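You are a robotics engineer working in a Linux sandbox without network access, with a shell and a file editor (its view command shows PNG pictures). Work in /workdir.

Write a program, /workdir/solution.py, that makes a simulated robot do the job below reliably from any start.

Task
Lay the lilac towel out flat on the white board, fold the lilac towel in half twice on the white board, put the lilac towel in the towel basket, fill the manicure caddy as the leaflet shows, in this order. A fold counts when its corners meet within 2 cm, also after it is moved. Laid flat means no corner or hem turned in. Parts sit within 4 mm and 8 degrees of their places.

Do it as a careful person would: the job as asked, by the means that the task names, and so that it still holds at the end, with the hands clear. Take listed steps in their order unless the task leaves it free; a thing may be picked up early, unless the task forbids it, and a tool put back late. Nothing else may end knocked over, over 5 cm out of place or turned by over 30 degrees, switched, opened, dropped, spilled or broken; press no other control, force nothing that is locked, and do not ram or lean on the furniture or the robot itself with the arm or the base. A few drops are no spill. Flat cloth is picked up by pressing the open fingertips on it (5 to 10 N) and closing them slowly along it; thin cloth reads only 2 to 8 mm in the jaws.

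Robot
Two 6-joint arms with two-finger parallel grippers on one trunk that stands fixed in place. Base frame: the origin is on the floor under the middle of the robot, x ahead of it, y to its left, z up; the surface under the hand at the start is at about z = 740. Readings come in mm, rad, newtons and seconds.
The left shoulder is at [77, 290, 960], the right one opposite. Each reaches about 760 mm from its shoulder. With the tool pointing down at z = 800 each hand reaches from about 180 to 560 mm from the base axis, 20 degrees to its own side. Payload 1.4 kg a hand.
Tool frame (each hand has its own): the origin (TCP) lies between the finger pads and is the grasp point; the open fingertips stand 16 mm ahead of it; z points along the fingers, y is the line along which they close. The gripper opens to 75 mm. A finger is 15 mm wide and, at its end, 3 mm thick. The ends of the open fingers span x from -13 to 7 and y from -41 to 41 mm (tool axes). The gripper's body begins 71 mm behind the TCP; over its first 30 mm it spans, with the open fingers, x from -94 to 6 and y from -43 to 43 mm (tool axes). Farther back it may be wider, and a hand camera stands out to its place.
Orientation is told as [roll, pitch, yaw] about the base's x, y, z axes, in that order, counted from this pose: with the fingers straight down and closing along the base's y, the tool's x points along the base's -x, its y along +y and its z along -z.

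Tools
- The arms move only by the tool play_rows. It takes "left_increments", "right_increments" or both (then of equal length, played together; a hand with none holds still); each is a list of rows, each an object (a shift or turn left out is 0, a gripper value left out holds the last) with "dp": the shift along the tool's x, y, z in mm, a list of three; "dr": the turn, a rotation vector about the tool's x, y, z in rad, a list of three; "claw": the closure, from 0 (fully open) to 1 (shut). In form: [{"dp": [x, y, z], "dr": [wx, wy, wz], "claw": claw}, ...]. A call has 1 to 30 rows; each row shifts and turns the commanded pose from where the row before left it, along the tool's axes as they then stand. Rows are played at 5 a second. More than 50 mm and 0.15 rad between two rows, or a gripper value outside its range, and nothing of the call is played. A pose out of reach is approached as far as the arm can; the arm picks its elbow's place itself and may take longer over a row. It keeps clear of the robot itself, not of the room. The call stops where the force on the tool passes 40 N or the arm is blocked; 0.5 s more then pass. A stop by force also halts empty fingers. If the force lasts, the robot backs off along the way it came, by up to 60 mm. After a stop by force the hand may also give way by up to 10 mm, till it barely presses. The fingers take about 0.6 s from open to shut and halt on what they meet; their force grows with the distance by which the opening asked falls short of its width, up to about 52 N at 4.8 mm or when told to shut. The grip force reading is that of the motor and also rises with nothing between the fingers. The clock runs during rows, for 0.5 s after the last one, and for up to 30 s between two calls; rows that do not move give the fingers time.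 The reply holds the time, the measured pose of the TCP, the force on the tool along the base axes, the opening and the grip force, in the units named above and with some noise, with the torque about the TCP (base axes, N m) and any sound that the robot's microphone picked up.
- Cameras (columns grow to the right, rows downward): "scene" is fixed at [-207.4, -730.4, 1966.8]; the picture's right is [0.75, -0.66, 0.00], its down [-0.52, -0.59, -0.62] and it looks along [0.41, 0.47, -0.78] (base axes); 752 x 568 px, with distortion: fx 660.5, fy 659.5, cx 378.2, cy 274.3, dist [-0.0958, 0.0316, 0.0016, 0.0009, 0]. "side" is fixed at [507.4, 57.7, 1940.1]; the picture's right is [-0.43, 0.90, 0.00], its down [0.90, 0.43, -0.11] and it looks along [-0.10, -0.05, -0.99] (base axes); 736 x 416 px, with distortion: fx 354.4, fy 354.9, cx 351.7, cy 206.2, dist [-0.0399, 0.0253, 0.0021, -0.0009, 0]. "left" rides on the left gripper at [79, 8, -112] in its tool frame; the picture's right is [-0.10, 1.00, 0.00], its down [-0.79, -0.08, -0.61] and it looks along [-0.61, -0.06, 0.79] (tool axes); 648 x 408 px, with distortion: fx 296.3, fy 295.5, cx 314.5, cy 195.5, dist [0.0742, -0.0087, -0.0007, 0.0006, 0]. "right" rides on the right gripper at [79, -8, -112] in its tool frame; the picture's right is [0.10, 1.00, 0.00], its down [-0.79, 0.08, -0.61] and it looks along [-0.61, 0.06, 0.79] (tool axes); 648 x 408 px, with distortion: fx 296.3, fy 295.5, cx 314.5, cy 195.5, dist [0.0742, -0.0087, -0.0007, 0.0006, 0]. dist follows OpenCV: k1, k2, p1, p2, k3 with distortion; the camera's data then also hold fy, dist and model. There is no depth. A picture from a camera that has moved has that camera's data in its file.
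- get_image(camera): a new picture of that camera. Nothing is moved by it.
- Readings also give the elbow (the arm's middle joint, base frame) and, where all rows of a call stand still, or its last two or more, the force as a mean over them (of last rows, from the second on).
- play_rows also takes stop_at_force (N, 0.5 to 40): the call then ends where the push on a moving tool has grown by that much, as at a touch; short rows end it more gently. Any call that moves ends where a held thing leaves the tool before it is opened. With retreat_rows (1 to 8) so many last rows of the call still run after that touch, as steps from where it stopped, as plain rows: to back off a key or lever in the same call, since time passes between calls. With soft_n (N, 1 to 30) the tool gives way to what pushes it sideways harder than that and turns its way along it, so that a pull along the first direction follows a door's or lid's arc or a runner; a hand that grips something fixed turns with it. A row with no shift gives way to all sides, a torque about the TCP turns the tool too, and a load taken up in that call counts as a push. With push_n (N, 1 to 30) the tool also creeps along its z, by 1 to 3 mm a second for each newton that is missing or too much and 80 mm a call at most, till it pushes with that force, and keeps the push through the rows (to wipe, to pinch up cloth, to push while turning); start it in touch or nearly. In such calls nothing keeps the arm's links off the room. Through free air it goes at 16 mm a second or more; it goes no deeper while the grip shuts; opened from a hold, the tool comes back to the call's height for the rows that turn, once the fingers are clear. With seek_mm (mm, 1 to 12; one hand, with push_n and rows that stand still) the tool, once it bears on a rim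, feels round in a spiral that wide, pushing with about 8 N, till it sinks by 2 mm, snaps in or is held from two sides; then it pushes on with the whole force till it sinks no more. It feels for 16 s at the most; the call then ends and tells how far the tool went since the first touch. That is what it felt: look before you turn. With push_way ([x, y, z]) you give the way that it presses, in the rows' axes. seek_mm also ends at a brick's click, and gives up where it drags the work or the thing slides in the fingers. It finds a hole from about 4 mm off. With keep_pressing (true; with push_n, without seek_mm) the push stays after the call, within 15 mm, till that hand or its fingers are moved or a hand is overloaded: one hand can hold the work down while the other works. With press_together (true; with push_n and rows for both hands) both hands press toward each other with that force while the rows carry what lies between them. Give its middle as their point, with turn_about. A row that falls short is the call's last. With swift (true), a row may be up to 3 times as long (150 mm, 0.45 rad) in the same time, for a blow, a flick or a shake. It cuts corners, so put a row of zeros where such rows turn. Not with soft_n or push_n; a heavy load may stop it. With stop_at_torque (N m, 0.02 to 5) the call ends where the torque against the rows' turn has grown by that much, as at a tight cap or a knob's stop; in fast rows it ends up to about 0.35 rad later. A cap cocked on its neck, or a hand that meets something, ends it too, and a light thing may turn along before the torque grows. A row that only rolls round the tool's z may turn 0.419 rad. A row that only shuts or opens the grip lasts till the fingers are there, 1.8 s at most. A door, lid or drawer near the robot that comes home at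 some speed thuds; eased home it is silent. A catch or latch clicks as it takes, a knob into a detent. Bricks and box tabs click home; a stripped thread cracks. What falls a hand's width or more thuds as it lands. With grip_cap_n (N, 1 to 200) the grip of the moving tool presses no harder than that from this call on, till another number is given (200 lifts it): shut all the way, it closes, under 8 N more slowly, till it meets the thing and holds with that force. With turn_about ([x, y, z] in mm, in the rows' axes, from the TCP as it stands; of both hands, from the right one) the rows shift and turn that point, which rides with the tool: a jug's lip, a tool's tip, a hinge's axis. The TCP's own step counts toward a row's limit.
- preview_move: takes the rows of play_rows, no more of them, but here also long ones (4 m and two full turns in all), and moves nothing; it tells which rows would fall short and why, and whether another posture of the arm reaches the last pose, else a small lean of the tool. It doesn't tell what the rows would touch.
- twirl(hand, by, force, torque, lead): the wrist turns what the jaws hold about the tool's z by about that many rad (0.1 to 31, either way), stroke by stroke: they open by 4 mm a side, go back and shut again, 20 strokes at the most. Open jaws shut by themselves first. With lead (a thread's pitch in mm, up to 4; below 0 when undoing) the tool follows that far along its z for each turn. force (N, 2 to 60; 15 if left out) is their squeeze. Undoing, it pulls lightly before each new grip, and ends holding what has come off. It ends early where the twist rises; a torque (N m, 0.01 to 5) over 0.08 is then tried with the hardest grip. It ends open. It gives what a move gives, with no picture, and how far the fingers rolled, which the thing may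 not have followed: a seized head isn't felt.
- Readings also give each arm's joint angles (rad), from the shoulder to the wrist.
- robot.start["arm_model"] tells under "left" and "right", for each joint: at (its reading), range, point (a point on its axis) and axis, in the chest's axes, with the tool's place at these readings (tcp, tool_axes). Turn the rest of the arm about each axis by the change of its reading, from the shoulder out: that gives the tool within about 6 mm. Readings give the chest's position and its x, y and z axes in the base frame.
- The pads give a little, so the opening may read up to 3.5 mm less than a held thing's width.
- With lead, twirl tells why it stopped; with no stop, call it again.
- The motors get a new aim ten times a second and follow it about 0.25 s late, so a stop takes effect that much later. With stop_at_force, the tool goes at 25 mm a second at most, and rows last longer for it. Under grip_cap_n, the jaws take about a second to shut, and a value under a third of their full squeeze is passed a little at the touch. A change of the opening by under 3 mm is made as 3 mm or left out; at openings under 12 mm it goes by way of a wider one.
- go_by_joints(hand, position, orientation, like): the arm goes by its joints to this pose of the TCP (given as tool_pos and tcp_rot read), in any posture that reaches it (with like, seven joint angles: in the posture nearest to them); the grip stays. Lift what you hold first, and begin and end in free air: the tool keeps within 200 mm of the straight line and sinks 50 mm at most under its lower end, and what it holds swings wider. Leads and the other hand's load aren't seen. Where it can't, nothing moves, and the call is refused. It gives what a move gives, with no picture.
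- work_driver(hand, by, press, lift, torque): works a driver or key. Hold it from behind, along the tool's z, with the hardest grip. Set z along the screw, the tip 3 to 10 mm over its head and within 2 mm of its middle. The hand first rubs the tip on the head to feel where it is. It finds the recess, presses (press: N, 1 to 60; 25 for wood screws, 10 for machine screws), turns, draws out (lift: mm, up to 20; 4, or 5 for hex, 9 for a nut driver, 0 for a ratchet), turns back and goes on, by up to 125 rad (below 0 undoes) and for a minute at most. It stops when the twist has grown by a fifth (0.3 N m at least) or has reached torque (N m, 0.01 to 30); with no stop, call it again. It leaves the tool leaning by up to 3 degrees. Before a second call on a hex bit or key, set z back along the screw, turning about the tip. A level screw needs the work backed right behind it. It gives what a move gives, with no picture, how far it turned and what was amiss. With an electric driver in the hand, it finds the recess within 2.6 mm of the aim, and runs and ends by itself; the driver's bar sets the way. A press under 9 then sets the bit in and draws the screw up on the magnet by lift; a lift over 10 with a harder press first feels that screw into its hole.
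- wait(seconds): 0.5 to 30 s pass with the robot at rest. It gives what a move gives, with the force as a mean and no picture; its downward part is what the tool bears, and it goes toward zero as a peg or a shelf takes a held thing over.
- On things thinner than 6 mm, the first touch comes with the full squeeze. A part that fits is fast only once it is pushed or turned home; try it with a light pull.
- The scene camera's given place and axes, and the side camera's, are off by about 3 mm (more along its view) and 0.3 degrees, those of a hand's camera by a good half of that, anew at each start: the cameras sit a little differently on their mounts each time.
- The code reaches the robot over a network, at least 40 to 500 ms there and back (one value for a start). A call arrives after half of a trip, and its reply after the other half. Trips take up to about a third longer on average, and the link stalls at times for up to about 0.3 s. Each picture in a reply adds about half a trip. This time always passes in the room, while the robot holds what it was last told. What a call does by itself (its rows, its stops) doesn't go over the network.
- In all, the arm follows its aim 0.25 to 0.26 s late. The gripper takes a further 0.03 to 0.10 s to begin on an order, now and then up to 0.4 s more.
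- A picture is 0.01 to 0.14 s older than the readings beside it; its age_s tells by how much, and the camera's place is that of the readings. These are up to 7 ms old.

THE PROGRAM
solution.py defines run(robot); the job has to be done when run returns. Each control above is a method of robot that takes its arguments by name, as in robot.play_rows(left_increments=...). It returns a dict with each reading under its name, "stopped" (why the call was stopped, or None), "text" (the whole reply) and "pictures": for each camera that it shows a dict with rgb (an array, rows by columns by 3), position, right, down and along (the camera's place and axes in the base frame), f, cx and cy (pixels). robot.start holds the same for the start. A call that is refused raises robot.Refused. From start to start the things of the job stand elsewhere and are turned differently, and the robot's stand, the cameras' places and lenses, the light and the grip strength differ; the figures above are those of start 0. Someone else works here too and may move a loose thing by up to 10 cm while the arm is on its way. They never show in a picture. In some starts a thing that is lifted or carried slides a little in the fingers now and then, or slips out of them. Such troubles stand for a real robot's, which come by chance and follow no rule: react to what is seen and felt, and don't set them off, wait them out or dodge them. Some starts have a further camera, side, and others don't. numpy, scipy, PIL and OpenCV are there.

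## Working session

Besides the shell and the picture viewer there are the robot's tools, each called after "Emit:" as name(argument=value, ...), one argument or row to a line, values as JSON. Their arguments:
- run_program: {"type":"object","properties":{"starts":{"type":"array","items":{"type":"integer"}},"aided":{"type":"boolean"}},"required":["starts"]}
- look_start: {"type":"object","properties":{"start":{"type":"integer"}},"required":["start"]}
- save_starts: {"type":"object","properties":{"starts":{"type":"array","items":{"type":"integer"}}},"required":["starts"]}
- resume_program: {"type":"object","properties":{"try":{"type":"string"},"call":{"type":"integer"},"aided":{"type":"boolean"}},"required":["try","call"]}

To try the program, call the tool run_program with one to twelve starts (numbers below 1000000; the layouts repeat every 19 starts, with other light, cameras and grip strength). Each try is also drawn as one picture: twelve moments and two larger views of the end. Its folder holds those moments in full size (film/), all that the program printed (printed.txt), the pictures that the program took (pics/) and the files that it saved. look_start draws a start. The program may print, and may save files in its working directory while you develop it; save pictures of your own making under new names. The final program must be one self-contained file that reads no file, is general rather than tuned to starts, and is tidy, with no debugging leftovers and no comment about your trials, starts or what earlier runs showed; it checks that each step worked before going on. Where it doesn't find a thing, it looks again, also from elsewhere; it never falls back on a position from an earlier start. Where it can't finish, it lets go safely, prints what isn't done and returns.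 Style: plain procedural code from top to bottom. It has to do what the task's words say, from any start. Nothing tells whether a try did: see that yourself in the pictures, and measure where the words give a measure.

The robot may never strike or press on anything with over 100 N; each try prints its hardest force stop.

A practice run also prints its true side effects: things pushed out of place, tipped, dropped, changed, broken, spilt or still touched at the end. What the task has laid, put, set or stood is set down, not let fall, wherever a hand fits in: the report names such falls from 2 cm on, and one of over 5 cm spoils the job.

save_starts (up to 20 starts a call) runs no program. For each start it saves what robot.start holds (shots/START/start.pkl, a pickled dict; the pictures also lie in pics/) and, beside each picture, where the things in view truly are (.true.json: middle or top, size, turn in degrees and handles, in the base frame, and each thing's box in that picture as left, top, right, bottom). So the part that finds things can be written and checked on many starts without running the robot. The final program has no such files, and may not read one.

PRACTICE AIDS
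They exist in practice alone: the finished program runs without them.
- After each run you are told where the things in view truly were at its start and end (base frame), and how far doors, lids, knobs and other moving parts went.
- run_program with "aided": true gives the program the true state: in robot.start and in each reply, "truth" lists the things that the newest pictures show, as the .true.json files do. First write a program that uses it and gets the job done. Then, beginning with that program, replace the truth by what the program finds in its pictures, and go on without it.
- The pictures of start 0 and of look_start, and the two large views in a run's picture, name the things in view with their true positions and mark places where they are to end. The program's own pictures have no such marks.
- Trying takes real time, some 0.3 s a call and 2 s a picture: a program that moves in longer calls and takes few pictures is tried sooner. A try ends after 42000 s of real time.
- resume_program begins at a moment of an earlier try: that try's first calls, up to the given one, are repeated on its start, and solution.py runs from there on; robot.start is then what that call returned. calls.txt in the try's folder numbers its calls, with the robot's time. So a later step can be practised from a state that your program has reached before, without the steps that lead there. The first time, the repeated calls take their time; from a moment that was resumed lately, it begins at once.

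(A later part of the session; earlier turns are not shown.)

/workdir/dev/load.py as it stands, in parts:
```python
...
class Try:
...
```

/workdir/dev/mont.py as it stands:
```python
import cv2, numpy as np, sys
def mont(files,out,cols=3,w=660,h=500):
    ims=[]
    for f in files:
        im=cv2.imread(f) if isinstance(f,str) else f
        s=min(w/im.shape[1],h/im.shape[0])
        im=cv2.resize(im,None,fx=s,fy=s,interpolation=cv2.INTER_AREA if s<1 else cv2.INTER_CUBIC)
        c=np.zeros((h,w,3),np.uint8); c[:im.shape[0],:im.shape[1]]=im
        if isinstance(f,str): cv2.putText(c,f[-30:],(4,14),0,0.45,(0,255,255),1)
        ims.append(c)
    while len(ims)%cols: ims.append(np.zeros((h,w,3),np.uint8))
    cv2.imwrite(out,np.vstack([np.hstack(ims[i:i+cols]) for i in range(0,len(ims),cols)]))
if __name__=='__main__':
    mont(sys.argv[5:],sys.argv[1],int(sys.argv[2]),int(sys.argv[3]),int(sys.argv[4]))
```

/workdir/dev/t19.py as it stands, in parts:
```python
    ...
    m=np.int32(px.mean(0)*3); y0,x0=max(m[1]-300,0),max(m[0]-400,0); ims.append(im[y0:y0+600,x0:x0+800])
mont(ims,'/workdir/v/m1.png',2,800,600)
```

Emit:
run_program(
  starts=[0,3,9,12,1,4,10,16,2,8,14,17],
  aided=true,
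)

```text
start 0: the program ran to its end; ended at 373 s after 255 calls; force stops 0; side effects: none; picture: runs/011_start0/film.png
truly, at the start (base frame, mm): lilac towel middle [522.0, -68.0, 763.0], its own corners [[450.0, 14.0, 748.0], [434.0, -114.0, 748.0], [596.0, -112.0, 748.0], [537.0, 18.0, 748.0]], 31% lying open; white board top [480.0, -68.0, 744.0], turned -91.0 degrees; towel basket top [441.0, -447.0, 745.0], turned -94.0 degrees; manicure caddy middle [568.0, 299.0, 753.0], turned -86.0 degrees; base coat bottle middle [343.0, 276.0, 780.0], turned -90.0 degrees; red lacquer bottle middle [323.0, 384.0, 780.0], turned 168.0 degrees; plum lacquer bottle middle [291.0, 256.0, 776.0], turned -20.0 degrees; top coat bottle middle [390.0, 433.0, 776.0], turned 117.0 degrees; remover bottle middle [414.0, 230.0, 789.0], turned -90.0 degrees; cuticle oil bottle middle [397.0, 367.0, 785.0], turned 113.0 degrees; hand cream pot middle [414.0, 305.0, 771.0], turned -90.0 degrees; white board middle [480.0, -68.0, 742.0], turned -91.0 degrees; bottle tray middle [380.0, 305.0, 744.0], turned -90.0 degrees; towel basket middle [441.0, -447.0, 762.0], turned -94.0 degrees
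truly, at the end (base frame, mm): lilac towel middle [522.0, -68.0, 763.0], its own corners [[450.0, 14.0, 748.0], [434.0, -114.0, 748.0], [596.0, -112.0, 748.0], [537.0, 18.0, 748.0]], 31% lying open; white board top [480.0, -68.0, 744.0], turned -91.0 degrees; towel basket top [441.0, -447.0, 745.0], turned -94.0 degrees; manicure caddy middle [567.0, 299.0, 753.0], turned -86.0 degrees; base coat bottle middle [535.0, 366.0, 784.0], turned -83.0 degrees; red lacquer bottle middle [539.0, 321.0, 784.0], turned 129.0 degrees; plum lacquer bottle middle [542.0, 275.0, 784.0], turned -24.0 degrees; top coat bottle middle [546.0, 229.0, 784.0], turned 76.0 degrees; remover bottle middle [589.0, 361.0, 793.0], turned -72.0 degrees; cuticle oil bottle middle [594.0, 302.0, 789.0], turned 56.0 degrees; hand cream pot middle [598.0, 241.0, 775.0], turned -149.0 degrees; bottle tray middle [379.0, 305.0, 744.0], turned -90.0 degrees; manicure leaflet middle [797.0, 286.0, 873.0], turned -85.0 degrees; towel basket middle [441.0, -447.0, 762.0], turned -94.0 degrees; white board middle [480.0, -68.0, 742.0], turned -91.0 degrees

start 3: the program ran to its end; ended at 405 s after 253 calls; force stops 0; side effects: none; picture: runs/011_start3/film.png
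truly, at the start (base frame, mm): lilac towel middle [573.0, -79.0, 763.0], its own corners [[499.0, 2.0, 748.0], [486.0, -127.0, 748.0], [648.0, -121.0, 748.0], [586.0, 8.0, 748.0]], 31% lying open; white board top [531.0, -79.0, 744.0], turned -90.0 degrees; towel basket top [483.0, -445.0, 745.0], turned -94.0 degrees; manicure caddy middle [627.0, 321.0, 753.0], turned -83.0 degrees; base coat bottle middle [393.0, 276.0, 780.0], turned -90.0 degrees; red lacquer bottle middle [382.0, 378.0, 780.0], turned 76.0 degrees; plum lacquer bottle middle [393.0, 219.0, 780.0], turned -90.0 degrees; top coat bottle middle [341.0, 229.0, 776.0], turned -116.0 degrees; remover bottle middle [464.0, 230.0, 789.0], turned -90.0 degrees; cuticle oil bottle middle [464.0, 380.0, 785.0], turned -90.0 degrees; hand cream pot middle [455.0, 301.0, 771.0], turned -100.0 degrees; white board middle [531.0, -79.0, 742.0], turned -90.0 degrees; bottle tray middle [430.0, 305.0, 744.0], turned -90.0 degrees; towel basket middle [483.0, -445.0, 762.0], turned -94.0 degrees
truly, at the end (base frame, mm): lilac towel middle [573.0, -79.0, 763.0], its own corners [[499.0, 2.0, 748.0], [486.0, -127.0, 748.0], [648.0, -121.0, 748.0], [586.0, 8.0, 748.0]], 31% lying open; white board top [531.0, -79.0, 744.0], turned -90.0 degrees; towel basket top [483.0, -445.0, 745.0], turned -94.0 degrees; manicure caddy middle [626.0, 321.0, 753.0], turned -83.0 degrees; base coat bottle middle [591.0, 387.0, 784.0], turned -94.0 degrees; red lacquer bottle middle [597.0, 340.0, 784.0], turned 38.0 degrees; plum lacquer bottle middle [602.0, 295.0, 784.0], turned -107.0 degrees; top coat bottle middle [608.0, 250.0, 784.0], turned -119.0 degrees; remover bottle middle [645.0, 384.0, 793.0], turned -72.0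 degrees; cuticle oil bottle middle [651.0, 324.0, 789.0], turned -99.0 degrees; hand cream pot middle [660.0, 264.0, 775.0], turned -58.0 degrees; bottle tray middle [430.0, 305.0, 744.0], turned -90.0 degrees; manicure leaflet middle [865.0, 250.0, 873.0], turned -83.0 degrees; towel basket middle [483.0, -445.0, 762.0], turned -94.0 degrees; white board middle [531.0, -79.0, 742.0], turned -90.0 degrees

start 9: the program ran to its end; ended at 332 s after 255 calls; force stops 0; side effects: none; picture: runs/011_start9/film.png
truly, at the start (base frame, mm): lilac towel middle [411.0, 32.0, 763.0], its own corners [[336.0, 110.0, 748.0], [326.0, -18.0, 748.0], [487.0, -8.0, 748.0], [422.0, 119.0, 748.0]], 31% lying open; white board top [369.0, 31.0, 744.0], turned -88.0 degrees; towel basket top [331.0, -347.0, 745.0], turned -86.0 degrees; manicure caddy middle [484.0, 443.0, 753.0], turned -84.0 degrees; base coat bottle middle [191.0, 385.0, 776.0], turned -140.0 degrees; red lacquer bottle middle [269.0, 534.0, 776.0], turned 61.0 degrees; plum lacquer bottle middle [243.0, 319.0, 780.0], turned -90.0 degrees; top coat bottle middle [261.0, 465.0, 780.0], turned -42.0 degrees; remover bottle middle [314.0, 330.0, 789.0], turned -90.0 degrees; cuticle oil bottle middle [314.0, 480.0, 785.0], turned -90.0 degrees; hand cream pot middle [314.0, 405.0, 771.0], turned -90.0 degrees; white board middle [369.0, 31.0, 742.0], turned -88.0 degrees; bottle tray middle [280.0, 405.0, 744.0], turned -90.0 degrees; towel basket middle [331.0, -347.0, 762.0], turned -86.0 degrees
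truly, at the end (base frame, mm): lilac towel middle [411.0, 32.0, 763.0], its own corners [[336.0, 110.0, 748.0], [326.0, -18.0, 748.0], [487.0, -8.0, 748.0], [422.0, 119.0, 748.0]], 31% lying open; white board top [369.0, 31.0, 744.0], turned -88.0 degrees; towel basket top [331.0, -347.0, 745.0], turned -86.0 degrees; manicure caddy middle [484.0, 443.0, 753.0], turned -84.0 degrees; base coat bottle middle [450.0, 507.0, 784.0], turned -119.0 degrees; red lacquer bottle middle [455.0, 463.0, 784.0], turned 102.0 degrees; plum lacquer bottle middle [460.0, 416.0, 784.0], turned 155.0 degrees; top coat bottle middle [465.0, 372.0, 784.0], turned -114.0 degrees; remover bottle middle [504.0, 506.0, 793.0], turned -70.0 degrees; cuticle oil bottle middle [509.0, 445.0, 789.0], turned -154.0 degrees; hand cream pot middle [516.0, 385.0, 775.0], turned -45.0 degrees; towel basket middle [331.0, -347.0, 762.0], turned -86.0 degrees; bottle tray middle [280.0, 404.0, 744.0], turned -90.0 degrees; manicure leaflet middle [715.0, 289.0, 873.0], turned -93.0 degrees; white board middle [369.0, 31.0, 742.0], turned -88.0 degrees

start 12: the program ran to its end; ended at 394 s after 245 calls; force stops 0; side effects: none; picture: runs/011_start12/film.png
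truly, at the start (base frame, mm): lilac towel middle [513.0, -53.0, 763.0], its own corners [[437.0, 25.0, 748.0], [428.0, -103.0, 748.0], [589.0, -93.0, 748.0], [524.0, 34.0, 748.0]], 32% lying open; white board top [471.0, -54.0, 744.0], turned -88.0 degrees; towel basket top [442.0, -452.0, 745.0], turned -92.0 degrees; manicure caddy middle [579.0, 328.0, 753.0], turned 10.0 degrees; base coat bottle middle [291.0, 299.0, 776.0], turned 155.0 degrees; red lacquer bottle middle [362.0, 358.0, 780.0], turned -14.0 degrees; plum lacquer bottle middle [407.0, 375.0, 780.0], turned 11.0 degrees; top coat bottle middle [290.0, 412.0, 776.0], turned -108.0 degrees; remover bottle middle [414.0, 230.0, 789.0], turned -90.0 degrees; cuticle oil bottle middle [289.0, 238.0, 781.0], turned 99.0 degrees; hand cream pot middle [414.0, 305.0, 771.0], turned -90.0 degrees; white board middle [471.0, -54.0, 742.0], turned -88.0 degrees; bottle tray middle [381.0, 305.0, 744.0], turned -90.0 degrees; towel basket middle [442.0, -452.0, 762.0], turned -92.0 degrees
truly, at the end (base frame, mm): lilac towel middle [513.0, -53.0, 763.0], its own corners [[437.0, 25.0, 748.0], [428.0, -103.0, 748.0], [589.0, -93.0, 748.0], [524.0, 34.0, 748.0]], 32% lying open; white board top [471.0, -54.0, 744.0], turned -88.0 degrees; towel basket top [442.0, -452.0, 745.0], turned -92.0 degrees; manicure caddy middle [578.0, 328.0, 753.0], turned 10.0 degrees; base coat bottle middle [514.0, 289.0, 784.0], turned 97.0 degrees; red lacquer bottle middle [560.0, 298.0, 784.0], turned -67.0 degrees; plum lacquer bottle middle [604.0, 307.0, 784.0], turned 0.0 degrees; top coat bottle middle [650.0, 314.0, 784.0], turned 141.0 degrees; remover bottle middle [514.0, 343.0, 793.0], turned -63.0 degrees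; cuticle oil bottle middle [572.0, 354.0, 789.0], turned 144.0 degrees; hand cream pot middle [633.0, 364.0, 775.0], turned -50.0 degrees; manicure leaflet middle [839.0, 192.0, 873.0], turned -99.0 degrees; towel basket middle [442.0, -452.0, 762.0], turned -92.0 degrees; bottle tray middle [383.0, 304.0, 744.0], turned -91.0 degrees; manifold bar middle [609.0, 310.0, 495.0], turned -90.0 degrees; white board middle [471.0, -54.0, 742.0], turned -88.0 degrees

start 1: the program ran to its end; ended at 311 s after 196 calls; force stops 0; side effects: none; picture: runs/011_start1/film.png
truly, at the start (base frame, mm): lilac towel middle [448.0, -27.0, 763.0], its own corners [[374.0, 53.0, 748.0], [361.0, -75.0, 748.0], [522.0, -69.0, 748.0], [461.0, 60.0, 748.0]], 31% lying open; white board top [405.0, -27.0, 744.0], turned -90.0 degrees; towel basket top [371.0, -391.0, 745.0], turned -92.0 degrees; manicure caddy middle [530.0, 380.0, 753.0], turned -172.0 degrees; base coat bottle middle [293.0, 326.0, 780.0], turned -90.0 degrees; red lacquer bottle middle [293.0, 440.0, 780.0], turned -90.0 degrees; plum lacquer bottle middle [293.0, 269.0, 780.0], turned -90.0 degrees; top coat bottle middle [241.0, 402.0, 776.0], turned 34.0 degrees; remover bottle middle [364.0, 280.0, 789.0], turned -90.0 degrees; cuticle oil bottle middle [342.0, 447.0, 785.0], turned 130.0 degrees; hand cream pot middle [364.0, 355.0, 771.0], turned -90.0 degrees; white board middle [405.0, -27.0, 742.0], turned -90.0 degrees; bottle tray middle [330.0, 355.0, 744.0], turned -90.0 degrees; towel basket middle [371.0, -391.0, 762.0], turned -92.0 degrees
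truly, at the end (base frame, mm): lilac towel middle [448.0, -27.0, 763.0], its own corners [[374.0, 53.0, 748.0], [361.0, -75.0, 748.0], [522.0, -69.0, 748.0], [461.0, 60.0, 748.0]], 31% lying open; white board top [405.0, -27.0, 744.0], turned -90.0 degrees; towel basket top [371.0, -391.0, 745.0], turned -92.0 degrees; manicure caddy middle [528.0, 380.0, 753.0], turned -173.0 degrees; base coat bottle middle [593.0, 415.0, 784.0], turned 1.0 degrees; red lacquer bottle middle [547.0, 407.0, 784.0], turned -115.0 degrees; plum lacquer bottle middle [502.0, 403.0, 784.0], turned -104.0 degrees; top coat bottle middle [455.0, 398.0, 784.0], turned 15.0 degrees; remover bottle middle [590.0, 363.0, 793.0], turned -79.0 degrees; cuticle oil bottle middle [530.0, 354.0, 789.0], turned 108.0 degrees; hand cream pot middle [471.0, 347.0, 775.0], turned -94.0 degrees; bottle tray middle [333.0, 354.0, 744.0], turned -90.0 degrees; towel basket middle [371.0, -391.0, 762.0], turned -92.0 degrees; manicure leaflet middle [793.0, 224.0, 873.0], turned -86.0 degrees; white board middle [405.0, -27.0, 742.0], turned -90.0 degrees

start 4: the program ran to its end; ended at 53 s after 36 calls; force stops 0; side effects: none; picture: runs/011_start4/film.png
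truly, at the start (base frame, mm): lilac towel middle [429.0, 81.0, 763.0], its own corners [[354.0, 160.0, 748.0], [344.0, 32.0, 748.0], [505.0, 41.0, 748.0], [441.0, 168.0, 748.0]], 31% lying open; white board top [387.0, 80.0, 744.0], turned -89.0 degrees; towel basket top [334.0, -305.0, 745.0], turned -86.0 degrees; manicure caddy middle [436.0, 485.0, 753.0], turned 89.0 degrees; base coat bottle middle [243.0, 426.0, 780.0], turned -90.0 degrees; red lacquer bottle middle [229.0, 583.0, 776.0], turned -81.0 degrees; plum lacquer bottle middle [243.0, 369.0, 780.0], turned -90.0 degrees; top coat bottle middle [269.0, 516.0, 780.0], turned 107.0 degrees; remover bottle middle [314.0, 380.0, 789.0], turned -90.0 degrees; cuticle oil bottle middle [314.0, 530.0, 785.0], turned -90.0 degrees; hand cream pot middle [327.0, 445.0, 771.0], turned 149.0 degrees; bottle tray middle [280.0, 455.0, 744.0], turned -90.0 degrees; white board middle [387.0, 80.0, 742.0], turned -89.0 degrees; towel basket middle [334.0, -305.0, 762.0], turned -86.0 degrees; manicure leaflet middle [716.0, 424.0, 873.0], turned -88.0 degrees
truly, at the end (base frame, mm): lilac towel middle [429.0, 81.0, 763.0], its own corners [[354.0, 160.0, 748.0], [344.0, 32.0, 748.0], [505.0, 41.0, 748.0], [441.0, 168.0, 748.0]], 31% lying open; white board top [387.0, 80.0, 744.0], turned -89.0 degrees; towel basket top [334.0, -305.0, 745.0], turned -86.0 degrees; manicure caddy middle [436.0, 485.0, 753.0], turned 89.0 degrees; base coat bottle middle [243.0, 426.0, 780.0], turned -90.0 degrees; red lacquer bottle middle [229.0, 583.0, 776.0], turned -81.0 degrees; plum lacquer bottle middle [243.0, 369.0, 780.0], turned -90.0 degrees; top coat bottle middle [269.0, 516.0, 780.0], turned 107.0 degrees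; remover bottle middle [317.0, 374.0, 789.0], turned -76.0 degrees; cuticle oil bottle middle [314.0, 530.0, 785.0], turned -90.0 degrees; hand cream pot middle [327.0, 445.0, 771.0], turned 149.0 degrees; bottle tray middle [280.0, 455.0, 744.0], turned -90.0 degrees; towel basket middle [334.0, -305.0, 762.0], turned -86.0 degrees; manicure leaflet middle [716.0, 424.0, 873.0], turned -88.0 degrees; white board middle [387.0, 80.0, 742.0], turned -89.0 degrees

start 10: the program ran to its end; ended at 302 s after 208 calls; force stops 0; side effects: none; picture: runs/011_start10/film.png
truly, at the start (base frame, mm): lilac towel middle [418.0, -63.0, 763.0], its own corners [[352.0, 23.0, 748.0], [328.0, -103.0, 748.0], [489.0, -111.0, 748.0], [439.0, 23.0, 748.0]], 32% lying open; white board top [376.0, -59.0, 744.0], turned -95.0 degrees; towel basket top [350.0, -435.0, 745.0], turned -90.0 degrees; manicure caddy middle [506.0, 326.0, 753.0], turned -100.0 degrees; base coat bottle middle [191.0, 377.0, 776.0], turned -135.0 degrees; red lacquer bottle middle [226.0, 290.0, 780.0], turned 101.0 degrees; plum lacquer bottle middle [243.0, 219.0, 780.0], turned -90.0 degrees; top coat bottle middle [250.0, 369.0, 780.0], turned -110.0 degrees; remover bottle middle [314.0, 230.0, 789.0], turned -90.0 degrees; cuticle oil bottle middle [305.0, 397.0, 785.0], turned -64.0 degrees; hand cream pot middle [314.0, 305.0, 771.0], turned -90.0 degrees; white board middle [376.0, -59.0, 742.0], turned -95.0 degrees; bottle tray middle [280.0, 305.0, 744.0], turned -90.0 degrees; towel basket middle [350.0, -435.0, 762.0], turned -90.0 degrees
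truly, at the end (base frame, mm): lilac towel middle [418.0, -63.0, 763.0], its own corners [[352.0, 23.0, 748.0], [328.0, -103.0, 748.0], [489.0, -111.0, 748.0], [439.0, 23.0, 748.0]], 32% lying open; white board top [376.0, -59.0, 744.0], turned -95.0 degrees; towel basket top [350.0, -435.0, 745.0], turned -90.0 degrees; manicure caddy middle [506.0, 326.0, 753.0], turned -100.0 degrees; base coat bottle middle [493.0, 398.0, 784.0], turned -2.0 degrees; red lacquer bottle middle [483.0, 355.0, 784.0], turned -145.0 degrees; plum lacquer bottle middle [477.0, 309.0, 784.0], turned -130.0 degrees; top coat bottle middle [468.0, 262.0, 784.0], turned 162.0 degrees; remover bottle middle [543.0, 381.0, 793.0], turned -64.0 degrees; cuticle oil bottle middle [533.0, 323.0, 789.0], turned -129.0 degrees; hand cream pot middle [521.0, 264.0, 775.0], turned -142.0 degrees; bottle tray middle [280.0, 305.0, 744.0], turned -90.0 degrees; towel basket middle [350.0, -435.0, 762.0], turned -90.0 degrees; manicure leaflet middle [738.0, 205.0, 873.0], turned -88.0 degrees; white board middle [376.0, -59.0, 742.0], turned -95.0 degrees

start 16: the program ran to its end; ended at 314 s after 198 calls; force stops 0; side effects: none; picture: runs/011_start16/film.png
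truly, at the start (base frame, mm): lilac towel middle [562.0, -61.0, 763.0], its own corners [[484.0, 15.0, 748.0], [479.0, -114.0, 748.0], [639.0, -98.0, 748.0], [570.0, 27.0, 748.0]], 32% lying open; white board top [520.0, -63.0, 744.0], turned -86.0 degrees; towel basket top [482.0, -449.0, 745.0], turned -92.0 degrees; manicure caddy middle [615.0, 298.0, 753.0], turned -85.0 degrees; base coat bottle middle [340.0, 232.0, 776.0], turned 171.0 degrees; red lacquer bottle middle [393.0, 390.0, 780.0], turned -90.0 degrees; plum lacquer bottle middle [357.0, 432.0, 776.0], turned -179.0 degrees; top coat bottle middle [392.0, 300.0, 780.0], turned 45.0 degrees; remover bottle middle [464.0, 230.0, 789.0], turned -90.0 degrees; cuticle oil bottle middle [464.0, 380.0, 785.0], turned -90.0 degrees; hand cream pot middle [464.0, 305.0, 771.0], turned -90.0 degrees; bottle tray middle [430.0, 305.0, 744.0], turned -90.0 degrees; white board middle [520.0, -63.0, 742.0], turned -86.0 degrees; towel basket middle [482.0, -449.0, 762.0], turned -92.0 degrees
truly, at the end (base frame, mm): lilac towel middle [562.0, -61.0, 763.0], its own corners [[484.0, 15.0, 748.0], [479.0, -114.0, 748.0], [639.0, -98.0, 748.0], [570.0, 27.0, 748.0]], 32% lying open; white board top [520.0, -63.0, 744.0], turned -86.0 degrees; towel basket top [482.0, -449.0, 745.0], turned -92.0 degrees; manicure caddy middle [613.0, 297.0, 753.0], turned -86.0 degrees; base coat bottle middle [581.0, 364.0, 784.0], turned -169.0 degrees; red lacquer bottle middle [585.0, 320.0, 784.0], turned -132.0 degrees; plum lacquer bottle middle [587.0, 274.0, 784.0], turned 131.0 degrees; top coat bottle middle [592.0, 226.0, 784.0], turned 25.0 degrees; remover bottle middle [653.0, 360.0, 787.0], turned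 -82.0 degrees; cuticle oil bottle middle [638.0, 300.0, 789.0], turned -137.0 degrees; hand cream pot middle [644.0, 239.0, 775.0], turned -28.0 degrees; bottle tray middle [430.0, 304.0, 744.0], turned -90.0 degrees; manicure leaflet middle [877.0, 228.0, 873.0], turned -95.0 degrees; towel basket middle [482.0, -449.0, 762.0], turned -92.0 degrees; white board middle [520.0, -63.0, 742.0], turned -86.0 degrees

start 2: the program ran to its end; ended at 307 s after 197 calls; force stops 0; side effects: none; picture: runs/011_start2/film.png
truly, at the start (base frame, mm): lilac towel middle [450.0, 54.0, 763.0], its own corners [[376.0, 133.0, 748.0], [364.0, 5.0, 748.0], [525.0, 12.0, 748.0], [462.0, 141.0, 748.0]], 31% lying open; white board top [408.0, 53.0, 744.0], turned -89.0 degrees; towel basket top [387.0, -353.0, 745.0], turned -86.0 degrees; manicure caddy middle [548.0, 429.0, 753.0], turned -100.0 degrees; base coat bottle middle [293.0, 376.0, 780.0], turned -90.0 degrees; red lacquer bottle middle [346.0, 413.0, 780.0], turned -111.0 degrees; plum lacquer bottle middle [293.0, 319.0, 780.0], turned -90.0 degrees; top coat bottle middle [293.0, 433.0, 780.0], turned -90.0 degrees; remover bottle middle [364.0, 330.0, 789.0], turned -90.0 degrees; cuticle oil bottle middle [237.0, 400.0, 781.0], turned 127.0 degrees; hand cream pot middle [363.0, 476.0, 771.0], turned 28.0 degrees; white board middle [408.0, 53.0, 742.0], turned -89.0 degrees; bottle tray middle [331.0, 405.0, 744.0], turned -90.0 degrees; towel basket middle [387.0, -353.0, 762.0], turned -86.0 degrees
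truly, at the end (base frame, mm): lilac towel middle [450.0, 54.0, 763.0], its own corners [[376.0, 133.0, 748.0], [364.0, 5.0, 748.0], [525.0, 12.0, 748.0], [462.0, 141.0, 748.0]], 31% lying open; white board top [408.0, 53.0, 744.0], turned -89.0 degrees; towel basket top [387.0, -353.0, 745.0], turned -86.0 degrees; manicure caddy middle [549.0, 427.0, 753.0], turned -99.0 degrees; base coat bottle middle [533.0, 498.0, 784.0], turned -136.0 degrees; red lacquer bottle middle [527.0, 454.0, 784.0], turned -171.0 degrees; plum lacquer bottle middle [519.0, 410.0, 784.0], turned -47.0 degrees; top coat bottle middle [512.0, 364.0, 784.0], turned -146.0 degrees; remover bottle middle [585.0, 482.0, 793.0], turned -76.0 degrees; cuticle oil bottle middle [575.0, 422.0, 789.0], turned 73.0 degrees; hand cream pot middle [565.0, 365.0, 775.0], turned 47.0 degrees; bottle tray middle [331.0, 405.0, 744.0], turned -90.0 degrees; towel basket middle [387.0, -353.0, 762.0], turned -86.0 degrees; manicure leaflet middle [755.0, 299.0, 873.0], turned -94.0 degrees; white board middle [408.0, 53.0, 742.0], turned -89.0 degrees

start 8: the program ran to its end; ended at 355 s after 184 calls; force stops 0; side effects: none; picture: runs/011_start8/film.png
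truly, at the start (base frame, mm): lilac towel middle [522.0, 90.0, 763.0], its own corners [[449.0, 170.0, 748.0], [436.0, 42.0, 748.0], [597.0, 48.0, 748.0], [536.0, 176.0, 748.0]], 31% lying open; white board top [480.0, 90.0, 744.0], turned -90.0 degrees; towel basket top [437.0, -302.0, 745.0], turned -92.0 degrees; manicure caddy middle [592.0, 502.0, 753.0], turned -106.0 degrees; base coat bottle middle [290.0, 343.0, 776.0], turned 102.0 degrees; red lacquer bottle middle [354.0, 532.0, 780.0], turned -163.0 degrees; plum lacquer bottle middle [332.0, 370.0, 780.0], turned -93.0 degrees; top coat bottle middle [343.0, 483.0, 780.0], turned -90.0 degrees; remover bottle middle [414.0, 380.0, 789.0], turned -90.0 degrees; cuticle oil bottle middle [414.0, 530.0, 785.0], turned -90.0 degrees; hand cream pot middle [414.0, 455.0, 771.0], turned -90.0 degrees; bottle tray middle [380.0, 455.0, 744.0], turned -90.0 degrees; white board middle [480.0, 90.0, 742.0], turned -90.0 degrees; towel basket middle [437.0, -302.0, 762.0], turned -92.0 degrees
truly, at the end (base frame, mm): lilac towel middle [522.0, 90.0, 763.0], its own corners [[449.0, 170.0, 748.0], [436.0, 42.0, 748.0], [597.0, 48.0, 748.0], [536.0, 176.0, 748.0]], 31% lying open; white board top [480.0, 90.0, 744.0], turned -90.0 degrees; towel basket top [437.0, -302.0, 745.0], turned -92.0 degrees; manicure caddy middle [593.0, 502.0, 753.0], turned -106.0 degrees; base coat bottle middle [585.0, 575.0, 784.0], turned 44.0 degrees; red lacquer bottle middle [574.0, 530.0, 784.0], turned -172.0 degrees; plum lacquer bottle middle [560.0, 486.0, 784.0], turned -53.0 degrees; top coat bottle middle [548.0, 443.0, 784.0], turned -96.0 degrees; remover bottle middle [635.0, 553.0, 793.0], turned -68.0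 degrees; cuticle oil bottle middle [617.0, 495.0, 789.0], turned -84.0 degrees; hand cream pot middle [601.0, 437.0, 775.0], turned -77.0 degrees; bottle tray middle [380.0, 455.0, 744.0], turned -90.0 degrees; towel basket middle [437.0, -302.0, 762.0], turned -92.0 degrees; manicure leaflet middle [835.0, 355.0, 873.0], turned -87.0 degrees; white board middle [480.0, 90.0, 742.0], turned -90.0 degrees

start 14: the program ran to its end; ended at 315 s after 200 calls; force stops 0; side effects: none; picture: runs/011_start14/film.png
truly, at the start (base frame, mm): lilac towel middle [518.0, -62.0, 763.0], its own corners [[449.0, 23.0, 748.0], [428.0, -104.0, 748.0], [590.0, -109.0, 748.0], [536.0, 24.0, 748.0]], 32% lying open; white board top [475.0, -59.0, 744.0], turned -93.0 degrees; towel basket top [450.0, -435.0, 745.0], turned -90.0 degrees; manicure caddy middle [555.0, 358.0, 753.0], turned 83.0 degrees; base coat bottle middle [359.0, 400.0, 780.0], turned -40.0 degrees; red lacquer bottle middle [291.0, 231.0, 776.0], turned -41.0 degrees; plum lacquer bottle middle [343.0, 219.0, 780.0], turned -90.0 degrees; top coat bottle middle [449.0, 432.0, 776.0], turned 43.0 degrees; remover bottle middle [342.0, 301.0, 789.0], turned -53.0 degrees; cuticle oil bottle middle [414.0, 380.0, 785.0], turned -90.0 degrees; hand cream pot middle [414.0, 305.0, 771.0], turned -90.0 degrees; white board middle [475.0, -59.0, 742.0], turned -93.0 degrees; bottle tray middle [380.0, 305.0, 744.0], turned -90.0 degrees; towel basket middle [450.0, -435.0, 762.0], turned -90.0 degrees
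truly, at the end (base frame, mm): lilac towel middle [518.0, -62.0, 763.0], its own corners [[449.0, 23.0, 748.0], [428.0, -104.0, 748.0], [590.0, -109.0, 748.0], [536.0, 24.0, 748.0]], 32% lying open; white board top [475.0, -59.0, 744.0], turned -93.0 degrees; towel basket top [450.0, -435.0, 745.0], turned -90.0 degrees; manicure caddy middle [554.0, 359.0, 753.0], turned 83.0 degrees; base coat bottle middle [588.0, 285.0, 783.0], turned -84.0 degrees; red lacquer bottle middle [576.0, 334.0, 784.0], turned 25.0 degrees; plum lacquer bottle middle [583.0, 378.0, 784.0], turned -43.0 degrees; top coat bottle middle [588.0, 425.0, 784.0], turned 61.0 degrees; remover bottle middle [520.0, 303.0, 793.0], turned -53.0 degrees; cuticle oil bottle middle [527.0, 362.0, 789.0], turned -78.0 degrees; hand cream pot middle [535.0, 422.0, 775.0], turned -58.0 degrees; bottle tray middle [380.0, 302.0, 744.0], turned -91.0 degrees; towel basket middle [450.0, -435.0, 762.0], turned -90.0 degrees; manicure leaflet middle [834.0, 192.0, 873.0], turned -94.0 degrees; white board middle [475.0, -59.0, 742.0], turned -93.0 degrees

start 17: the program ran to its end; ended at 157 s after 89 calls; force stops 0; side effects: mc oil is still touched; picture: runs/011_start17/film.png
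truly, at the start (base frame, mm): lilac towel middle [423.0, 79.0, 763.0], its own corners [[347.0, 156.0, 748.0], [338.0, 28.0, 748.0], [499.0, 39.0, 748.0], [433.0, 166.0, 748.0]], 31% lying open; white board top [381.0, 77.0, 744.0], turned -88.0 degrees; towel basket top [345.0, -292.0, 745.0], turned -91.0 degrees; manicure caddy middle [490.0, 520.0, 753.0], turned 77.0 degrees; base coat bottle middle [190.0, 430.0, 776.0], turned -9.0 degrees; red lacquer bottle middle [283.0, 524.0, 780.0], turned -106.0 degrees; plum lacquer bottle middle [243.0, 370.0, 780.0], turned -90.0 degrees; top coat bottle middle [246.0, 414.0, 780.0], turned 105.0 degrees; remover bottle middle [314.0, 380.0, 789.0], turned -90.0 degrees; cuticle oil bottle middle [335.0, 526.0, 785.0], turned -24.0 degrees; hand cream pot middle [314.0, 455.0, 771.0], turned -90.0 degrees; white board middle [381.0, 77.0, 742.0], turned -88.0 degrees; bottle tray middle [280.0, 455.0, 744.0], turned -90.0 degrees; towel basket middle [345.0, -292.0, 762.0], turned -91.0 degrees
truly, at the end (base frame, mm): lilac towel middle [423.0, 79.0, 763.0], its own corners [[347.0, 156.0, 748.0], [338.0, 28.0, 748.0], [499.0, 39.0, 748.0], [433.0, 166.0, 748.0]], 31% lying open; white board top [381.0, 77.0, 744.0], turned -88.0 degrees; towel basket top [345.0, -292.0, 745.0], turned -91.0 degrees; manicure caddy middle [490.0, 519.0, 753.0], turned 77.0 degrees; base coat bottle middle [190.0, 430.0, 776.0], turned -9.0 degrees; red lacquer bottle middle [283.0, 524.0, 780.0], turned -106.0 degrees; plum lacquer bottle middle [243.0, 370.0, 780.0], turned -90.0 degrees; top coat bottle middle [246.0, 414.0, 780.0], turned 105.0 degrees; remover bottle middle [450.0, 467.0, 793.0], turned -86.0 degrees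; cuticle oil bottle middle [468.0, 527.0, 807.0], turned -34.0 degrees; hand cream pot middle [314.0, 455.0, 771.0], turned -90.0 degrees; bottle tray middle [280.0, 455.0, 744.0], turned -90.0 degrees; towel basket middle [345.0, -292.0, 762.0], turned -91.0 degrees; manicure leaflet middle [738.0, 398.0, 873.0], turned -81.0 degrees
```

```bash
cd /workdir; for k in 0 3 9; do echo == $k; cut -c1-220 runs/011_start$k/res.txt | sed 's/\.0\b//g; s/, /,/g' | head -22; done
```

```text
== 0
caddy True [-1.9 -0.1]
caddy True [-1.8 -0.1]
   !! call 27 around remover stopped in row 6 (left hand): the held thing left the tool; the commanded pose is now the measured one []
remover lean 0.40 t=50 w=21.1 F=20 moved [2,1,0] reg True True first ([-5.8,-2.7,6],2)
   settle [[-1.9,-0.6,-2.5],[-1.8,-1,-2.6],[-1.9,-0.7,-2.7],[-1.9,-0.3,-0.3],[-1.5,-0.9,-0],[0.4,-0.1,-1.8]] ([0.2,0.3,3],1)
   down [-0.8 -0.1 -7.8] ([-0.8,0.3,-8],1)
   seated ([1.3,-0,-18],1) left ([1.3,-0,-18],0) False [568,299,753] -85
cuticle oil lean 0.40 t=87 w=16.8 F=19 moved [1,-1,0] reg True True first ([1.1,4.7,16],2)
   settle [[-1.3,-0.1,-4.8],[-0.5,0,-6],[-0.9,1.5,-5.7],[0,0.3,-2.6],[-2.1,0.4,-3.9],[-2.5,0.5,-3.8]] ([-3.9,-0.3,1],1)
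   down [ 0.6  0.3 -1.5] ([0.1,-0.3,-2],1)
   again ([-0.9,-0.3,3],1) ([-0.9,-0.3,-10],1)
   seated ([0.1,-0.3,-18],1) left ([0.1,0.7,-18],0) True [568,299,753] -85
hand cream lean 0.45 t=134 w=45.4 F=19 moved [0,1,0] reg True True first ([-7.1,3.5,11],1)
   settle [[-2.3,2.4,-1.3],[1.5,-0.6,0.7],[1,0.1,-1],[-1.5,-0.1,-1.1],[1,0.1,0.8],[1.9,0.9,2.1]] ([1.9,-0.5,6],0)
   down [3.8 0.6 0.2] ([3.9,-0.5,0],1)
   again ([-0.1,-0.5,3],0) ([-2.1,-0.5,-11],0)
   seated ([0.9,0,-18],0) left ([0.9,0,-18],0) False [567,299,753] -86
base coat lean 0.20 t=179 w=15.1 F=19 moved [0,1,0] reg True True first ([-1.3,-1,13],0)
   settle [[-0.1,-0.1,0.8],[0,-0.3,-1],[-1.5,0.2,-1.4],[0.8,-1.5,0.3],[-0.7,0.1,-1.1],[-1.9,-0.1,-0.3]] ([-2.3,-0,5],0)
   down [ 0.3 -0.4 -0.7] ([0.7,-0,0],1)
   again ([-0.3,-0,4],0) ([-1.3,-0,-10],0)
   seated ([-0.3,-0,-18],0) left ([-1.3,-0,-18],0) True [567,299,753] -86
== 3
caddy True [1.7 3.6]
caddy True [1.2 3.2]
   !! call 27 around remover stopped in row 2 (left hand): the held thing left the tool; the commanded pose is now the measured one []
remover lean 0.60 t=54 w=21.4 F=18 moved [0,-1,0] reg False True first ([-2.5,-1.7,7],2)
   settle [[-2.6,-0.4,2.1],[-4,-1.1,-4.9],[-3.1,-1,-5.3],[-0.1,-0.3,1.1],[-1.2,-0.4,0.2],[-2.1,-0.1,-2.5]] ([-1.5,0.3,2],1)
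   down [-0.3 -0.4 -3.7] ([-0.5,0.3,-4],1)
   seated ([0.5,0.3,-18],1) left ([-0.5,0.3,-18],0) False [627,321,753] -83
cuticle oil lean 0.60 t=99 w=16.7 F=20 moved [0,0,0] reg False True first ([2.2,3.8,13],0)
   settle [[-1.5,1.6,-1.9],[-1.7,0.2,-4.7],[1.4,0.2,0.3],[-1.7,-0.5,-2.7],[-2.2,1.1,-3.7],[-0.7,0.6,-1.4]] ([-0.8,-0.2,3],0)
   down [1.2 0.7 0.9] ([2.2,-0.2,1],1)
   again ([0.2,-0.2,4],0) ([-1.8,-0.2,-6],0)
   seated ([-1.8,-0.2,-18],0) left ([-1.8,-0.2,-18],0) False [627,321,753] -83
hand cream lean 0.90 t=151 w=45 F=21 moved [0,0,0] reg False True first ([0.9,2.4,7],1)
   settle [[1.5,1.2,2.2],[-2.1,0.3,-3.3],[-0.8,-0.5,-2],[0.2,1.3,-0.3],[-1.8,0.7,-2.7],[0.7,-0.4,-0.7]] ([0.9,0.4,4],0)
   down [ 2.5 -0.8  3.9] ([2.9,-0.6,4],0)
   again ([1.9,-0.6,6],0) ([-1.1,-0.6,-8],1)
   seated ([0.9,-0.6,-18],0) left ([0.9,-0.6,-18],0) False [626,321,753] -83
base coat lean 0.40 t=203 w=14.9 F=18 moved [0,0,0] reg True True first ([-0.8,-2.3,9],1)
   settle [[0.3,-1.4,-0.2],[-1.6,0.2,-4],[-2.4,-1.7,-4],[-2.6,-0.2,-3.8],[-0.8,0.1,-1.1],[-1.3,-0.8,0.8]] ([-0.8,-0.3,6],0)
   down [-0.7 -0.9 -0.9] ([0.2,0.7,-1],0)
   again ([-1.8,0.7,3],0) ([-0.8,0.7,-8],0)
   seated ([-1.8,0.7,-18],0) left ([-1.8,0.7,-18],0) True [626,321,753] -83
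== 9
caddy True [-2.6  5. ]
caddy True [-1.9  5.5]
remover lean 0.20 t=46 w=21.2 F=20 moved [3,-1,0] reg True True first ([-1.6,-2.4,2],1)
   settle [[-1.4,-2.1,-4.7],[-2.2,-0.7,-1.7],[1,-1.1,-2.4],[-1.2,-0.7,-4.9],[-2.4,-2.7,-3],[1.7,0.7,2.6]] ([2.4,0.6,7],1)
   down [5.1 1.4 1.3] ([5.4,2.6,1],1)
   again ([1.4,0.6,3],1) ([-0.6,-0.4,-14],1)
   seated ([-0.6,-0.4,-18],1) left ([-0.6,-1.4,-18],0) True [484,443,753] -84
cuticle oil lean 0.20 t=89 w=16.8 F=19 moved [6,-4,0] reg True True first ([1.1,-2.7,11],1)
   settle [[1.4,-1.8,-2.3],[-1.4,-1.7,-3.4],[-0.7,-0.5,-3.2],[-0.9,-1.6,-2.2],[-0.5,-1.6,-1.8],[-1,-0.1,-1.6]] ([0.1,-1.7,2],1)
   down [ 0.5  0.7 -1.2] ([1.1,-0.7,-1],1)
   again ([0.1,0.3,3],1) ([0.1,0.3,-9],1)
   seated ([-0.9,-0.7,-18],1) left ([-0.9,-0.7,-18],0) True [484,443,753] -84
hand cream lean 0.20 t=132 w=45.2 F=19 moved [1,-3,0] reg True True first ([-2.1,-3,9],1)
   settle [[-0.1,-0.5,0.8],[1,-0.4,-0.4],[-0.3,-0.5,0.7],[-0.1,0.2,0.8],[-0.6,0.2,-2],[-1.6,-0.6,-0.6]] ([-1.1,-1,4],1)
   down [ 2.5 -0.   1.1] ([3.9,-0,1],1)
   again ([-1.1,-1,1],1) ([-0.1,-0,-10],1)
   seated ([-0.1,-1,-18],0) left ([-0.1,-1,-18],0) True [484,443,753] -84
base coat lean 0.00 t=177 w=15.1 F=18 moved [0,0,0] reg True True first ([-5.9,-2.9,9],1)
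   settle [[-2.1,-0.9,-0.3],[-0.5,0.1,-1.2],[1.8,0.7,2],[2.7,1.1,1.9],[-0.2,0.1,-1.4],[-0.3,-1,-1]] ([0.1,0.1,3],1)
   down [ 3.2  0.2 -0.2] ([3.1,1.1,0],1)
   again ([-0.9,-0.9,1],1) ([0.1,-0.9,-7],1)
   seated ([-0.9,-0.9,-18],1) left ([-0.9,-1.9,-18],0) True [484,443,753] -84
```

```bash
cd /workdir; for k in 1 4 16 2 17; do echo == $k; cut -c1-250 runs/011_start$k/res.txt | sed 's/\.0\b//g; s/, /,/g' | head -24; done
```

```text
== 1
caddy True [2.3 1.1]
caddy True [1.8 1.4]
remover lean 0.40 t=52 w=21.1 F=19 moved [1,0,0] reg False True first ([3,0.4,7],0)
   tilted off [1.4 2.1 0. ] ([-9,-0.6,0],10)
   touch ([-7,-0.6,-8],11)
   in [ -2.8   1.7 -14. ] ([-1.7,1.5,-14],0)
   seated ([-1.7,1.5,-18],0) left ([-1.7,1.5,-18],0) False [529,380,753] -173
cuticle oil lean 0.20 t=90 w=16.8 F=19 moved [0,0,0] reg True True first ([2.8,3.8,14],0)
   tilted off [-2.4 -0.6  0. ] ([-10.2,-0.2,2],11)
   touch ([-8.2,-1.2,-5],11)
   in [ -3.2   0.3 -12.1] ([-1.2,-0.2,-12],1)
   seated ([-1.2,-0.2,-18],1) left ([-1.2,-0.2,-18],0) True [528,380,753] -173
hand cream lean 0.20 t=126 w=44.9 F=19 moved [0,1,0] reg True True first ([-0.6,1.1,10],1)
   tilted off [ 2.2 -1.2  0. ] ([-3.6,0.1,4],10)
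   touch ([-2.6,0.1,-9],10)
   in [ -0.1  -0.4 -15.1] ([-0.6,0.1,-15],1)
   seated ([0.4,0.1,-18],1) left ([-0.6,0.1,-18],0) True [528,380,753] -173
base coat lean 0.50 t=163 w=15.2 F=18 moved [0,1,0] reg False False first ([-0.3,1.8,10],1)
   tilted off [-0.8  2.4  0. ] ([-6.3,1.8,0],10)
   touch ([-5.3,1.8,0],11)
   in [ -2.    2.8 -12.9] ([-1.3,0.8,-13],0)
   seated ([-0.3,0.8,-18],0) left ([-0.3,0.8,-18],0) False [528,380,753] -173
red lacquer lean 0.25 t=204 w=14.8 F=20 moved [1,-1,0] reg False False first ([-1.7,3.4,9],0)
   tilted off [-1.  -2.3  0. ] ([-7.7,-2.6,1],11)
== 4
caddy True [2.  3.2]
caddy True [3.5 3.3]
   !! call 28 around remover stopped in row 1 (left hand): the held thing left the tool; the commanded pose is now the measured one []
   !! call 30 gripped remover stopped in row 7 (left hand): the held thing left the tool; the commanded pose is now the measured one []
remover lean 0.20 t=46 w=21.4 F=18 moved [1,-1,0] reg True True first ([-92,-51.5,-22],0)
LOST
== 16
caddy True [-0.7  3.9]
caddy True [-0.5  2.8]
   !! call 27 around remover stopped in row 1 (left hand): the held thing left the tool; the commanded pose is now the measured one []
remover lean 0.55 t=51 w=21.2 F=17 moved [2,0,0] reg False True first ([-6.7,-4,5],2)
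   tilted off [-2.4 -0.7  0. ] ([-11.7,-4,1],4)
   touch ([-9.7,-4,0],1)
   in [ 0.8 -1.5 -4. ] ([-3.7,-2,-2],12)
   again ([-4.7,-1,-2],15) ([-0.7,-1,-4],18)
   seated ([7.3,-0,-9],30) left ([19.3,1,-24],59) False [615,298,753] -85
cuticle oil lean 0.60 t=101 w=16.8 F=18 moved [1,-4,0] reg False True first ([-2.9,4.7,10],1)
   tilted off [ 2.3 -1.1  0. ] ([-4.9,0.7,-3],9)
   touch ([-2.9,1.7,-3],9)
   in [ -1.2  -0.8 -14.3] ([-0.9,-0.3,-14],1)
   seated ([-0.9,-0.3,-18],1) left ([-0.9,-0.3,-18],0) False [615,298,753] -85
hand cream lean 0.85 t=138 w=44.7 F=17 moved [0,-1,0] reg False True first ([-4.1,-3.5,7],1)
   tilted off [-0.9  2.3  0. ] ([-5.1,-0.5,1],5)
   touch ([-2.1,-1.5,-4],6)
   in [ -2.    2.7 -12.3] ([-0.1,0,-12],5)
   seated ([1.9,1,-16],5) left ([0.9,0,-18],0) False [613,297,753] -86
base coat lean 0.30 t=175 w=15.1 F=18 moved [0,0,0] reg True True first ([-2.3,-3,12],1)
   tilted off [-0.9 -2.3  0. ] ([-7.3,-3,1],10)
   touch ([-5.3,-2,-4],11)
   in [ -0.8  -3.8 -11.8] ([-1.3,-1,-11],0)
   seated ([-1.3,-1,-18],0) left ([-1.3,-0,-18],0) True [613,297,753] -86
== 2
caddy True [-0.4  2.6]
caddy True [0.5 2.6]
remover lean 0.50 t=48 w=21.3 F=18 moved [2,0,0] reg False True first ([-2,-2.6,4],2)
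   touch off [-1.   2.3  0. ] ([-1,-0.6,-6],1)
   seated ([1,0.4,-18],1) left ([-0,-0.6,-18],0) False [548,429,753] -100
cuticle oil lean 0.45 t=83 w=16.8 F=18 moved [0,0,0] reg False True first ([-0.6,2.5,4],0)
   touch off [-0.8 -2.4  0. ] ([-2.6,0.5,0],0)
   !! call 61 near cuticle oil stopped in row 3 (left hand): it sank and bears again,or is held from two sides; the commanded pose is now the measured one []
   seek 5.700000000000003 t: 101.5 left_tool_pos: [573.1,419,817.2] left_tcp_rot: [0.053,-0.417,0.697] left_force: [-0.3,0.6,-0.3] left_mean force: [-0.06,0.41,3.14] left_torqu ([0.4,-1.5,-18],0)
   seated ([0.4,-1.5,-18],0) left ([0.4,-1.5,-18],0) False [548,429,753] -100
hand cream lean 0.30 t=120 w=45.4 F=17 moved [2,-3,0] reg True True first ([-2.2,3.6,11],1)
   touch off [2.2 1.2 0. ] ([-0.2,0.6,-6],1)
   seated ([-0.2,0.6,-18],1) left ([-0.3,1.3,-18],0) True [549,427,753] -99
base coat lean 0.35 t=153 w=15.1 F=17 moved [0,0,0] reg True True first ([2.9,1.8,10],0)
   touch off [-2.4  0.6  0. ] ([-1.1,-1.2,-3],0)
   again ([-2.1,-1.2,2],1) ([-1.1,-0.2,-10],1)
   seated ([-1.1,-0.2,-18],1) left ([-1.1,-1.2,-18],0) True [549,427,753] -99
red lacquer lean 0.30 t=195 w=15.1 F=18 moved [0,0,0] reg True True first ([-1.9,0.2,4],1)
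   touch off [ 1.4 -2.1  0. ] ([0.1,0.2,-7],0)
   seated ([1.1,0.2,-18],0) left ([0.1,0.2,-18],0) True [549,427,753] -99
plum lacquer lean 0.20 t=230 w=15.1 F=18 moved [0,0,0] reg True True first ([-0.7,0.6,4],1)
   touch off [0.3 2.5 0. ] ([0.3,1.6,-2],1)
   again ([-1.7,1.6,1],1) ([-0.7,1.6,-8],0)
   seated ([-0.7,1.6,-18],0) left ([-0.7,1.6,-18],0) False [549,427,753] -99
== 17
caddy True [1.7 1.3]
caddy True [2.4 0.9]
remover lean 0.20 t=47 w=21.4 F=19 moved [0,2,0] reg True True first ([2.8,1.6,9],0)
   touch off [-0.7 -2.4  0. ] ([-3.2,-1.4,0],0)
   wiggle ([-2.2,0.6,-12],0)
   seated ([-2.2,0.6,-18],0) left ([-2.2,0.6,-18],0) True [489,519,753] 77
cuticle oil lean 0.20 t=80 w=16.7 F=17 moved [0,0,0] reg True True first ([0.3,4.2,13],0)
   touch off [2.1 1.3 0. ] ([3.3,3.2,0],0)
   seek 16.799999999999997 t: 107.2 left_tool_pos: [469.6,520.2,836.2] left_tcp_rot: [0.03,-0.126,0.51] left_force: [0.4,1.8,9.7] left_mean force: [-1.12,-0.57,4.98] left_torque:  ([4.3,3.2,0],2)
   again ([3.3,3.2,0],2) ([3.3,3.2,0],2)
   again ([3.3,3.2,0],2) ([3.3,2.2,0],2)
   again ([3.3,3.2,0],2) ([3.3,2.2,0],2)
   again ([3.3,2.2,0],2) ([2.3,2.2,0],2)
   again ([3.3,2.2,0],2) ([3.3,2.2,0],2)
FAILED
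```

```bash
cd /workdir; grep -h -A3 "tilted off" runs/011_start{1,10,16}/res.txt | grep -E "^   (in|again)" | sed 's/\.0\b//g; s/, /,/g' | awk '{printf "%s | ", $0} END {print ""}' | sed 's/   */ /g'; grep -h -E "seek|wiggle" runs/011_start{2,8,14,17}/res.txt | grep -v '!!' | sed -E 's/t: .*left_torq[a-z:]*//; s/\.0\b//g; s/, /,/g' | cut -c1-80 | tr '\n' '|'; echo; grep -h '!!' runs/011_start*/res.txt | cut -c1-110; cat > dev/t20.py <<'E'
from load import *
T=Try('/workdir/runs/011_start%s'%sys.argv[1]); want=sys.argv[2].split(','); ims=[]
for i in T.shots:
    tag=T.L[i]['tag']
    if any(w in tag for w in want):
        im=cv2.imread(T.file[i]); cv2.putText(im,'%d %s'%(i,tag),(4,14),0,0.5,(0,255,255),1); ims.append(im)
mont(ims,'/workdir/v/m1.png',3,648,408)
E
cd dev; python3 t20.py 4 remover,overview,leaflet
```

```text
 in [ -2.8 1.7 -14. ] ([-1.7,1.5,-14],0) | in [ -3.2 0.3 -12.1] ([-1.2,-0.2,-12],1) | in [ -0.1 -0.4 -15.1] ([-0.6,0.1,-15],1) | in [ -2. 2.8 -12.9] ([-1.3,0.8,-13],0) | in [ -1.8 -1.4 -12.1] ([-1.7,-1.6,-12],1) | in [ -0.1 1.9 -12.2] ([-0,1,-13],1) | in [-2.1 3.2 -0.4] ([-1.3,3.6,0],1) | again ([-0.3,0.6,3],1) ([-1.3,0.6,-10],1) | in [-3. -0.7 -0.9] ([-3,-0.6,0],0) | again ([-1,0.4,-1],1) ([-0,0.4,-7],0) | in [ 2.5 0.1 -0.4] ([3.4,-0.5,0],1) | again ([-0.6,-0.5,4],1) ([2.4,-0.5,0],1) | in [ -1.5 2.5 -12.4] ([-1.2,1.6,-12],0) | in [ -0.1 -0.8 -13.4] ([0.6,-1.5,-14],1) | in [ 1. 0.7 -12.5] ([1.6,0.8,-13],2) | in [ -0.9 0.7 -13.6] ([-1.4,2.1,-15],1) | in [ 2. -0.8 -0.9] ([2.6,-1.6,0],1) | again ([0.6,-0.6,2],1) ([0.6,-0.6,-9],1) | in [ 0.8 -1.5 -4. ] ([-3.7,-2,-2],12) | again ([-4.7,-1,-2],15) ([-0.7,-1,-4],18) | in [ -1.2 -0.8 -14.3] ([-0.9,-0.3,-14],1) | in [ -2. 2.7 -12.3] ([-0.1,0,-12],5) | in [ -0.8 -3.8 -11.8] ([-1.3,-1,-11],0) | in [ -0.2 2.3 -13.8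] ([-0.5,1.9,-14],0) | in [ -2.4 1. -12.7] ([-1.7,0.8,-13],2) | in [ -1.4 -1.2 -15.3] ([-0.9,-0.4,-16],1) | 
   seek 5.700000000000003  ([0.4,-1.5,-18],0)|   wiggle ([-3.5,-0.9,0],1)|   seek 19.299999999999997  ([-1,-0.8,-17],3)|   seek 18.899999999999977  ([-0,-0.5,-18],3)|   wiggle ([-2,0.2,-18],1)|   wiggle ([8.5,0.3,-1],2)|   seek 17.19999999999999  ([-3.4,5.7,0],4)|   wiggle ([-2,1,-18],1)|   wiggle ([-1.2,-0.3,-18],2)|   wiggle ([-2.2,0.6,-12],0)|   seek 16.799999999999997   ([4.3,3.2,0],2)|
   !! call 27 around remover stopped in row 6 (left hand): the held thing left the tool; the commanded pose is
   !! call 29 around remover stopped in row 2 (left hand): the held thing left the tool; the commanded pose is
   !! call 127 seated base coat None ["left hand out of reach, approached as far as the arm can: row 1 (row 1:
   !! call 27 around remover stopped in row 1 (left hand): the held thing left the tool; the commanded pose is
   !! call 61 near cuticle oil stopped in row 3 (left hand): it sank and bears again, or is held from two side
   !! call 27 around remover stopped in row 2 (left hand): the held thing left the tool; the commanded pose is
   !! call 28 around remover stopped in row 1 (left hand): the held thing left the tool; the commanded pose is
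   !! call 30 gripped remover stopped in row 7 (left hand): the held thing left the tool; the commanded pose i
```

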